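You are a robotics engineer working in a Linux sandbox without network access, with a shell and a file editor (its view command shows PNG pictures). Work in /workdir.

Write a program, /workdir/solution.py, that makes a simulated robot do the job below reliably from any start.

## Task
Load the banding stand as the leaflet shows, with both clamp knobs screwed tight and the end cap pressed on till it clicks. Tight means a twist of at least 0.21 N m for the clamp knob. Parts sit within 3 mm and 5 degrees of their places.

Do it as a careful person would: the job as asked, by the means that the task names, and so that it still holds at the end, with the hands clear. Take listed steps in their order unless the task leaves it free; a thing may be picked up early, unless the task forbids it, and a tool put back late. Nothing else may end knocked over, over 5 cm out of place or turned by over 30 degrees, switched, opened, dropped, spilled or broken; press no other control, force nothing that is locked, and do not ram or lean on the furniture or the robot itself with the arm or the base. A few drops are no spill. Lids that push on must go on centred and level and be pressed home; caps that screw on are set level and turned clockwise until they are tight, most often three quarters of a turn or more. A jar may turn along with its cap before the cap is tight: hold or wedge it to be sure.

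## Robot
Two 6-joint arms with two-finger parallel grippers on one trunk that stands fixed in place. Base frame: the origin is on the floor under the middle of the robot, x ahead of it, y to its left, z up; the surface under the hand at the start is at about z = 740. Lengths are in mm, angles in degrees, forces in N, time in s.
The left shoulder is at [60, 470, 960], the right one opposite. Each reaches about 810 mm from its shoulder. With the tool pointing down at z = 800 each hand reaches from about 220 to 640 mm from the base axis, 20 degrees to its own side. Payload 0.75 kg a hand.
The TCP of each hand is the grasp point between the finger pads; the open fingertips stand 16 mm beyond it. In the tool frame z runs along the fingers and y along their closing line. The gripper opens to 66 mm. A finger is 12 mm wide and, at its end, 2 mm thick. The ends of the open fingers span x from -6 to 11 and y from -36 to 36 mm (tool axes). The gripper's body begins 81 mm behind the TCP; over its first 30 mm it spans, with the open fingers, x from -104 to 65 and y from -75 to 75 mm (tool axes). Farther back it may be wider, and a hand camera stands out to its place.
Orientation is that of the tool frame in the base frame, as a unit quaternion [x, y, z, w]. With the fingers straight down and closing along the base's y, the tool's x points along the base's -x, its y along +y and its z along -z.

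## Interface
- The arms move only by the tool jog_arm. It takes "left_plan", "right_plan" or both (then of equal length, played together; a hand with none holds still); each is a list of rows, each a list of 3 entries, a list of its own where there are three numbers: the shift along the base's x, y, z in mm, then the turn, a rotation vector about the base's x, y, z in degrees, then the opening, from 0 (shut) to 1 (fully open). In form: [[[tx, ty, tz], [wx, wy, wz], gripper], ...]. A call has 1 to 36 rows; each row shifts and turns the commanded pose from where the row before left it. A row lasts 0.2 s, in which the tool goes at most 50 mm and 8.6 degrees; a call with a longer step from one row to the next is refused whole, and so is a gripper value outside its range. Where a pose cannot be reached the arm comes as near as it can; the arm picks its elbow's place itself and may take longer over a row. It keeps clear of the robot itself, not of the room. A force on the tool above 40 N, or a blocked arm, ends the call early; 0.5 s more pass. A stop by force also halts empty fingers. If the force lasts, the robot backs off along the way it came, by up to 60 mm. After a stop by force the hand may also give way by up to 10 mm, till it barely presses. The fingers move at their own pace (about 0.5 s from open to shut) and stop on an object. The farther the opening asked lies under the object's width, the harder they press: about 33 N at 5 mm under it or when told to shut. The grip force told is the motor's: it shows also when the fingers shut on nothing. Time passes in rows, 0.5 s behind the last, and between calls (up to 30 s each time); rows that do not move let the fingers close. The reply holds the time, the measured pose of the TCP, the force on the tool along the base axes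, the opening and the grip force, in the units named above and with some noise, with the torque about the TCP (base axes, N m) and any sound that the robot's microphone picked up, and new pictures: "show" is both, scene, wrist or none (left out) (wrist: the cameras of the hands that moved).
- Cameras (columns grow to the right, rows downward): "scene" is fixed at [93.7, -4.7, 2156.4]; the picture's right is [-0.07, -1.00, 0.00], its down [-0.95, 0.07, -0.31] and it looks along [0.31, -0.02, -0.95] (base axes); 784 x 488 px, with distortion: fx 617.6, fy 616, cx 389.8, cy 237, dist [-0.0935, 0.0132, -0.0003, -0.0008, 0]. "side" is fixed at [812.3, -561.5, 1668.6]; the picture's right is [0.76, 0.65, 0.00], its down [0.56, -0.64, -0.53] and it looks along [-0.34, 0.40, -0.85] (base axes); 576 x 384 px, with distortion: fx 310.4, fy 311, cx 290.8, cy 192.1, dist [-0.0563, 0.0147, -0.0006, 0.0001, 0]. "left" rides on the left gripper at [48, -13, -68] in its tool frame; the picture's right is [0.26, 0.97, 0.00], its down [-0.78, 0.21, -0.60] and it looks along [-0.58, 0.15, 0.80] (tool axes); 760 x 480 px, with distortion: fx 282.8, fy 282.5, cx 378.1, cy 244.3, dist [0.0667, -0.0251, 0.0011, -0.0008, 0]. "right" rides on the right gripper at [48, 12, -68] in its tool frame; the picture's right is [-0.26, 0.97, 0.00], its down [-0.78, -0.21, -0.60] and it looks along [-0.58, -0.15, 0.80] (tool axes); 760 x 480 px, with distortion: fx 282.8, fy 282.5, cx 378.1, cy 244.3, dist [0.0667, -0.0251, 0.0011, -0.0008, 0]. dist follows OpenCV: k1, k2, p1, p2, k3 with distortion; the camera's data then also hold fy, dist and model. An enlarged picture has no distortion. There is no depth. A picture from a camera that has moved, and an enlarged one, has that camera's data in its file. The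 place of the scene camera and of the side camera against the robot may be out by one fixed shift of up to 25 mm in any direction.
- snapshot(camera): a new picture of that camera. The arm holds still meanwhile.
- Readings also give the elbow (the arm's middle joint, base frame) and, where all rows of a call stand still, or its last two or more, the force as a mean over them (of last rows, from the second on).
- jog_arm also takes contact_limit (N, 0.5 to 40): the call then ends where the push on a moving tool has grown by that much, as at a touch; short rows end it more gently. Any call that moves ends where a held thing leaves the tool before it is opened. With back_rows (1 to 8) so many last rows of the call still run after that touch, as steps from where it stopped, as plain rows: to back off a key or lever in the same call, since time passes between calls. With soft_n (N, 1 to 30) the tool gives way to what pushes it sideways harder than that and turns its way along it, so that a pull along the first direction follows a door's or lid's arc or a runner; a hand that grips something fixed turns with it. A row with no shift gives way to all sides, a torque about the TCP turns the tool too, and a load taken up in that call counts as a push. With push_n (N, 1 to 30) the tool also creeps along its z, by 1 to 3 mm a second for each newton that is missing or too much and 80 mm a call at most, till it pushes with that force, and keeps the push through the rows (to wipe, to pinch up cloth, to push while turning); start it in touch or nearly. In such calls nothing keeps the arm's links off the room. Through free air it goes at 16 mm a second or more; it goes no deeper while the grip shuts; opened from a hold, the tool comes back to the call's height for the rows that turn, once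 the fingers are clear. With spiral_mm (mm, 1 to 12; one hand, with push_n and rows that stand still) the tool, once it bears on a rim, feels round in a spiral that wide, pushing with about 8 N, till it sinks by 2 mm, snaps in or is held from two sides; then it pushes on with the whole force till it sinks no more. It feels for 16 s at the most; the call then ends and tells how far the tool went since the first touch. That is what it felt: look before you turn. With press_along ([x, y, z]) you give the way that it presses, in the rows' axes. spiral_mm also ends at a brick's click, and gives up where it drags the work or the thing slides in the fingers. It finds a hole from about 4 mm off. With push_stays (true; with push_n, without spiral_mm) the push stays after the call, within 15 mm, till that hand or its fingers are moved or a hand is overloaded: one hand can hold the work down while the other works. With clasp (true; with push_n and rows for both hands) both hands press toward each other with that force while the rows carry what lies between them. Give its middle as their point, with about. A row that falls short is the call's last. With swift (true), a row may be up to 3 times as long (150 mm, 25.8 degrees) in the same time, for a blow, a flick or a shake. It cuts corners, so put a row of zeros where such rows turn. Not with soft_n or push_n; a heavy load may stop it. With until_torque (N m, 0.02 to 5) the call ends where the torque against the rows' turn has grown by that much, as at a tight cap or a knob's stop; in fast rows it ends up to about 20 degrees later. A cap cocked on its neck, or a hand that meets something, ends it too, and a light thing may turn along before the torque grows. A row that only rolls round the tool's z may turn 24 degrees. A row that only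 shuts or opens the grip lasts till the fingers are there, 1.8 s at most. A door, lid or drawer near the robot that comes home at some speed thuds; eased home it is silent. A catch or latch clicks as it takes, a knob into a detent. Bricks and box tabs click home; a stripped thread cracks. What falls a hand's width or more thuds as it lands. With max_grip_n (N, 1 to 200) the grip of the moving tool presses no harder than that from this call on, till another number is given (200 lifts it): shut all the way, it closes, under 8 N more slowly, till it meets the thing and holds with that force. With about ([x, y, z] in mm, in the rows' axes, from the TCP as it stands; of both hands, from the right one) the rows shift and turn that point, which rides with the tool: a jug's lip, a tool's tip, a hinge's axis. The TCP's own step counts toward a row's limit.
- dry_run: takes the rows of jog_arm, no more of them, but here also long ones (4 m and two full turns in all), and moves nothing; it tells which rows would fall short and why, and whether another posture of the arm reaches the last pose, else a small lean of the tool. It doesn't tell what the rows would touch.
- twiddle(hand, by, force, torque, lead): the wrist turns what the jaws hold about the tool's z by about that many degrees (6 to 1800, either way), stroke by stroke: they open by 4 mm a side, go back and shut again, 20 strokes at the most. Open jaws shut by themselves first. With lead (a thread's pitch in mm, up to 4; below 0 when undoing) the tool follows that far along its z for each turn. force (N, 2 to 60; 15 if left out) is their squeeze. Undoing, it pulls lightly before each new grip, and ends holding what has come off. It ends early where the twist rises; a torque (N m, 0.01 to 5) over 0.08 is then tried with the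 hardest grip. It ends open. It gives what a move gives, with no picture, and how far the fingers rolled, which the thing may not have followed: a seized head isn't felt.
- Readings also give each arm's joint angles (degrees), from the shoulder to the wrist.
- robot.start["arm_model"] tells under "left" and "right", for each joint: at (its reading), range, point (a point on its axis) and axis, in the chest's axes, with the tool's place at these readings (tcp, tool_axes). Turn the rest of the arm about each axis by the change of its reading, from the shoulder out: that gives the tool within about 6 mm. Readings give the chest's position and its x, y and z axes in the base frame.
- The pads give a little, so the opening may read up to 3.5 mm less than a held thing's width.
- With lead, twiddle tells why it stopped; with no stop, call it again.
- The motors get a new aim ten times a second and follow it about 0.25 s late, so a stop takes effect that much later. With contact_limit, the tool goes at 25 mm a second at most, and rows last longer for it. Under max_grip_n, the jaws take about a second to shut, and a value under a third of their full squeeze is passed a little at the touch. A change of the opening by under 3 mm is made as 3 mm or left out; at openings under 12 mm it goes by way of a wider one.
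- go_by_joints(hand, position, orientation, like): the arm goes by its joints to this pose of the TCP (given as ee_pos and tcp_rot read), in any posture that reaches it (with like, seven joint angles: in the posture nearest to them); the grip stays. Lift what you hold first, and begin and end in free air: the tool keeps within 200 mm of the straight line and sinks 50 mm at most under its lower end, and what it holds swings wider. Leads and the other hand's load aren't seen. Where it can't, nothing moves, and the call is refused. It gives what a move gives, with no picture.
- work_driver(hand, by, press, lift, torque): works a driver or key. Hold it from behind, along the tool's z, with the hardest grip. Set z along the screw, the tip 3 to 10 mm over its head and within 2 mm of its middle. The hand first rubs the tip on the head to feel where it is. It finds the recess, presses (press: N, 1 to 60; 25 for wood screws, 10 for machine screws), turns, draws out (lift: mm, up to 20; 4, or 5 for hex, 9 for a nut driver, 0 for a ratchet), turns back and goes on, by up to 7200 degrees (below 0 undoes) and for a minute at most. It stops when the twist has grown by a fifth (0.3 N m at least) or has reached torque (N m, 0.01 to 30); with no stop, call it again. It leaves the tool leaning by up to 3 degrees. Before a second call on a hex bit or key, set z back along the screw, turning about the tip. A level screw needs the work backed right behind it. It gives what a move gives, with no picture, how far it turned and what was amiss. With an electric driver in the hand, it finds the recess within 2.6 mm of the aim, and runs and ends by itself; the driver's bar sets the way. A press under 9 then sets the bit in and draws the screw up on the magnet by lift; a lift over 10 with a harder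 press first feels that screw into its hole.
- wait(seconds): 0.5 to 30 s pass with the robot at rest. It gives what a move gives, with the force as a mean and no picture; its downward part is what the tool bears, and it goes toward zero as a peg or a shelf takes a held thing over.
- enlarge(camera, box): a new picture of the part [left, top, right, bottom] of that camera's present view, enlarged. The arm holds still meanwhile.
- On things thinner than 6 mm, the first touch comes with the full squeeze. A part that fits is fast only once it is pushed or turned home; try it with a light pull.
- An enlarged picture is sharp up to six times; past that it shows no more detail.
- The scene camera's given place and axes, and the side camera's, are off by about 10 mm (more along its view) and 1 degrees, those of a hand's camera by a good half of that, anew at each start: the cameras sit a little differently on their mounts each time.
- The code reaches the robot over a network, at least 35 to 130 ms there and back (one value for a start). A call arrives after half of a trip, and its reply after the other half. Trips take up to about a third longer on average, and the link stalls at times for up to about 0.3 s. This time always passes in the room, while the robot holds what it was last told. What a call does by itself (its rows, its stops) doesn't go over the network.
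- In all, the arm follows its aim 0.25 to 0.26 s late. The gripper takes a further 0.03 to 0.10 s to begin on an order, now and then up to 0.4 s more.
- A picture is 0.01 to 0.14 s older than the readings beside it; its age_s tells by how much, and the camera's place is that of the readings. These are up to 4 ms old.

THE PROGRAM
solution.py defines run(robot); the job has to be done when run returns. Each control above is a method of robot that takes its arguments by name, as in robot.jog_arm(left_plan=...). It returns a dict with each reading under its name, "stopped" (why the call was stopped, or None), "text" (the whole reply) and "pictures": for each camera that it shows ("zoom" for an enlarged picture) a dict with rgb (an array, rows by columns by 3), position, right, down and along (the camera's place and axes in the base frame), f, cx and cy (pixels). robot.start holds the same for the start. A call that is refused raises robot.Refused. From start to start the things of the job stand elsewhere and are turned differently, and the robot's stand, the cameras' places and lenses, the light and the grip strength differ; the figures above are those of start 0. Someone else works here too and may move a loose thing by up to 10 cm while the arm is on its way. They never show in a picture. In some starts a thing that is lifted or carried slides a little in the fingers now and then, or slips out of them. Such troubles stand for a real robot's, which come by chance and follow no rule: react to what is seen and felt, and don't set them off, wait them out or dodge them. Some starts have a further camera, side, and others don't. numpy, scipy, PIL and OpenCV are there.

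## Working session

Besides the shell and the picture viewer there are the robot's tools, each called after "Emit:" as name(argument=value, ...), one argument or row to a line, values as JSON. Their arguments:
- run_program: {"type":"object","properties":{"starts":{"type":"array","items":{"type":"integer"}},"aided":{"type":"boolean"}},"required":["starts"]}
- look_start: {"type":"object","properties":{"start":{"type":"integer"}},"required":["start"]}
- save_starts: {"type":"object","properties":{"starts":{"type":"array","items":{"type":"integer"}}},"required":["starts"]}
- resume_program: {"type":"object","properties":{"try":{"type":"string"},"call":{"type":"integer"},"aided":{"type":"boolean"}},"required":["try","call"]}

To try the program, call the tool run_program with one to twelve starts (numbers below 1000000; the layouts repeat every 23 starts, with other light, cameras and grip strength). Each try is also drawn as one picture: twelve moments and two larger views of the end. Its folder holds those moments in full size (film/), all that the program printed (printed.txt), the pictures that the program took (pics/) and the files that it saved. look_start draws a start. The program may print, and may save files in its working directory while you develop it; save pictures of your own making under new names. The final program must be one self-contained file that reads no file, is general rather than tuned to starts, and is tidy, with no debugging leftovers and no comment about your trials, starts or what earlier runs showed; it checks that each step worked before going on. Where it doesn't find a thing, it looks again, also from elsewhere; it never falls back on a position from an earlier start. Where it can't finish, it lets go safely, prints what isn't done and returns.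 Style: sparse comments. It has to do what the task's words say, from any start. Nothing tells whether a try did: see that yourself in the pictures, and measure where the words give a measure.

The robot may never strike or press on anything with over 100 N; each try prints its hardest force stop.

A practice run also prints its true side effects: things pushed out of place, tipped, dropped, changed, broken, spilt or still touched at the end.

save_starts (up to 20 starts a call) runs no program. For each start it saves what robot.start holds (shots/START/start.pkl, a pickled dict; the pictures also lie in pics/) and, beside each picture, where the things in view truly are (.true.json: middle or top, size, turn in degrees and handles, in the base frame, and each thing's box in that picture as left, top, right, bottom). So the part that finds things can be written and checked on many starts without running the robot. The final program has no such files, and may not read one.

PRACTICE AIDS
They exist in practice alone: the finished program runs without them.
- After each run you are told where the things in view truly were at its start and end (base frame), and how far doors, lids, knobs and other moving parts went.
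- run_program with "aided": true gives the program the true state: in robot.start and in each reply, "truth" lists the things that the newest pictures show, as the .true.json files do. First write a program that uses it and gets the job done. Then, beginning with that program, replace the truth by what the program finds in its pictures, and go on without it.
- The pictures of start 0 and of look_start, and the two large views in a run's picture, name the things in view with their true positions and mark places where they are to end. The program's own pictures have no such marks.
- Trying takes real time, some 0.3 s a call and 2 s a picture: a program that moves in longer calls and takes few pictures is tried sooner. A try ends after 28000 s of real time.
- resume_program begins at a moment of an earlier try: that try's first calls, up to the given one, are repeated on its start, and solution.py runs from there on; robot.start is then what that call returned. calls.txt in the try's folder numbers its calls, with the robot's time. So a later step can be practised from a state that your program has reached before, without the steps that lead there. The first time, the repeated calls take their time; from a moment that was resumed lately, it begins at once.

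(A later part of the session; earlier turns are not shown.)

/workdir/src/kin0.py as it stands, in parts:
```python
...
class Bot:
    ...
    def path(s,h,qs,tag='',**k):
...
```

View /workdir/v/a.png

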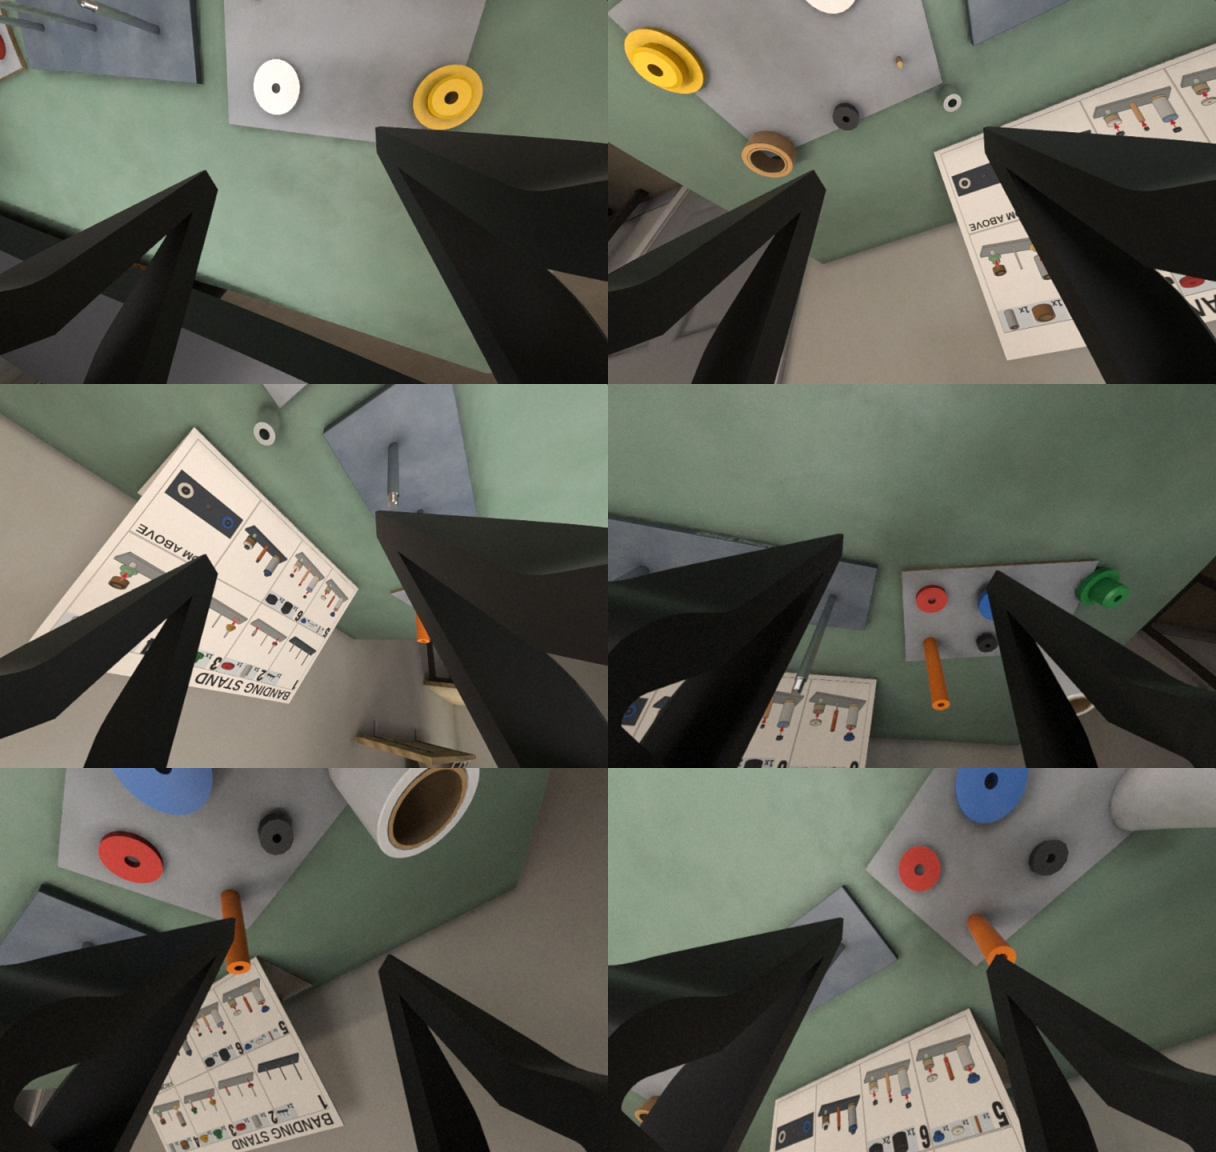

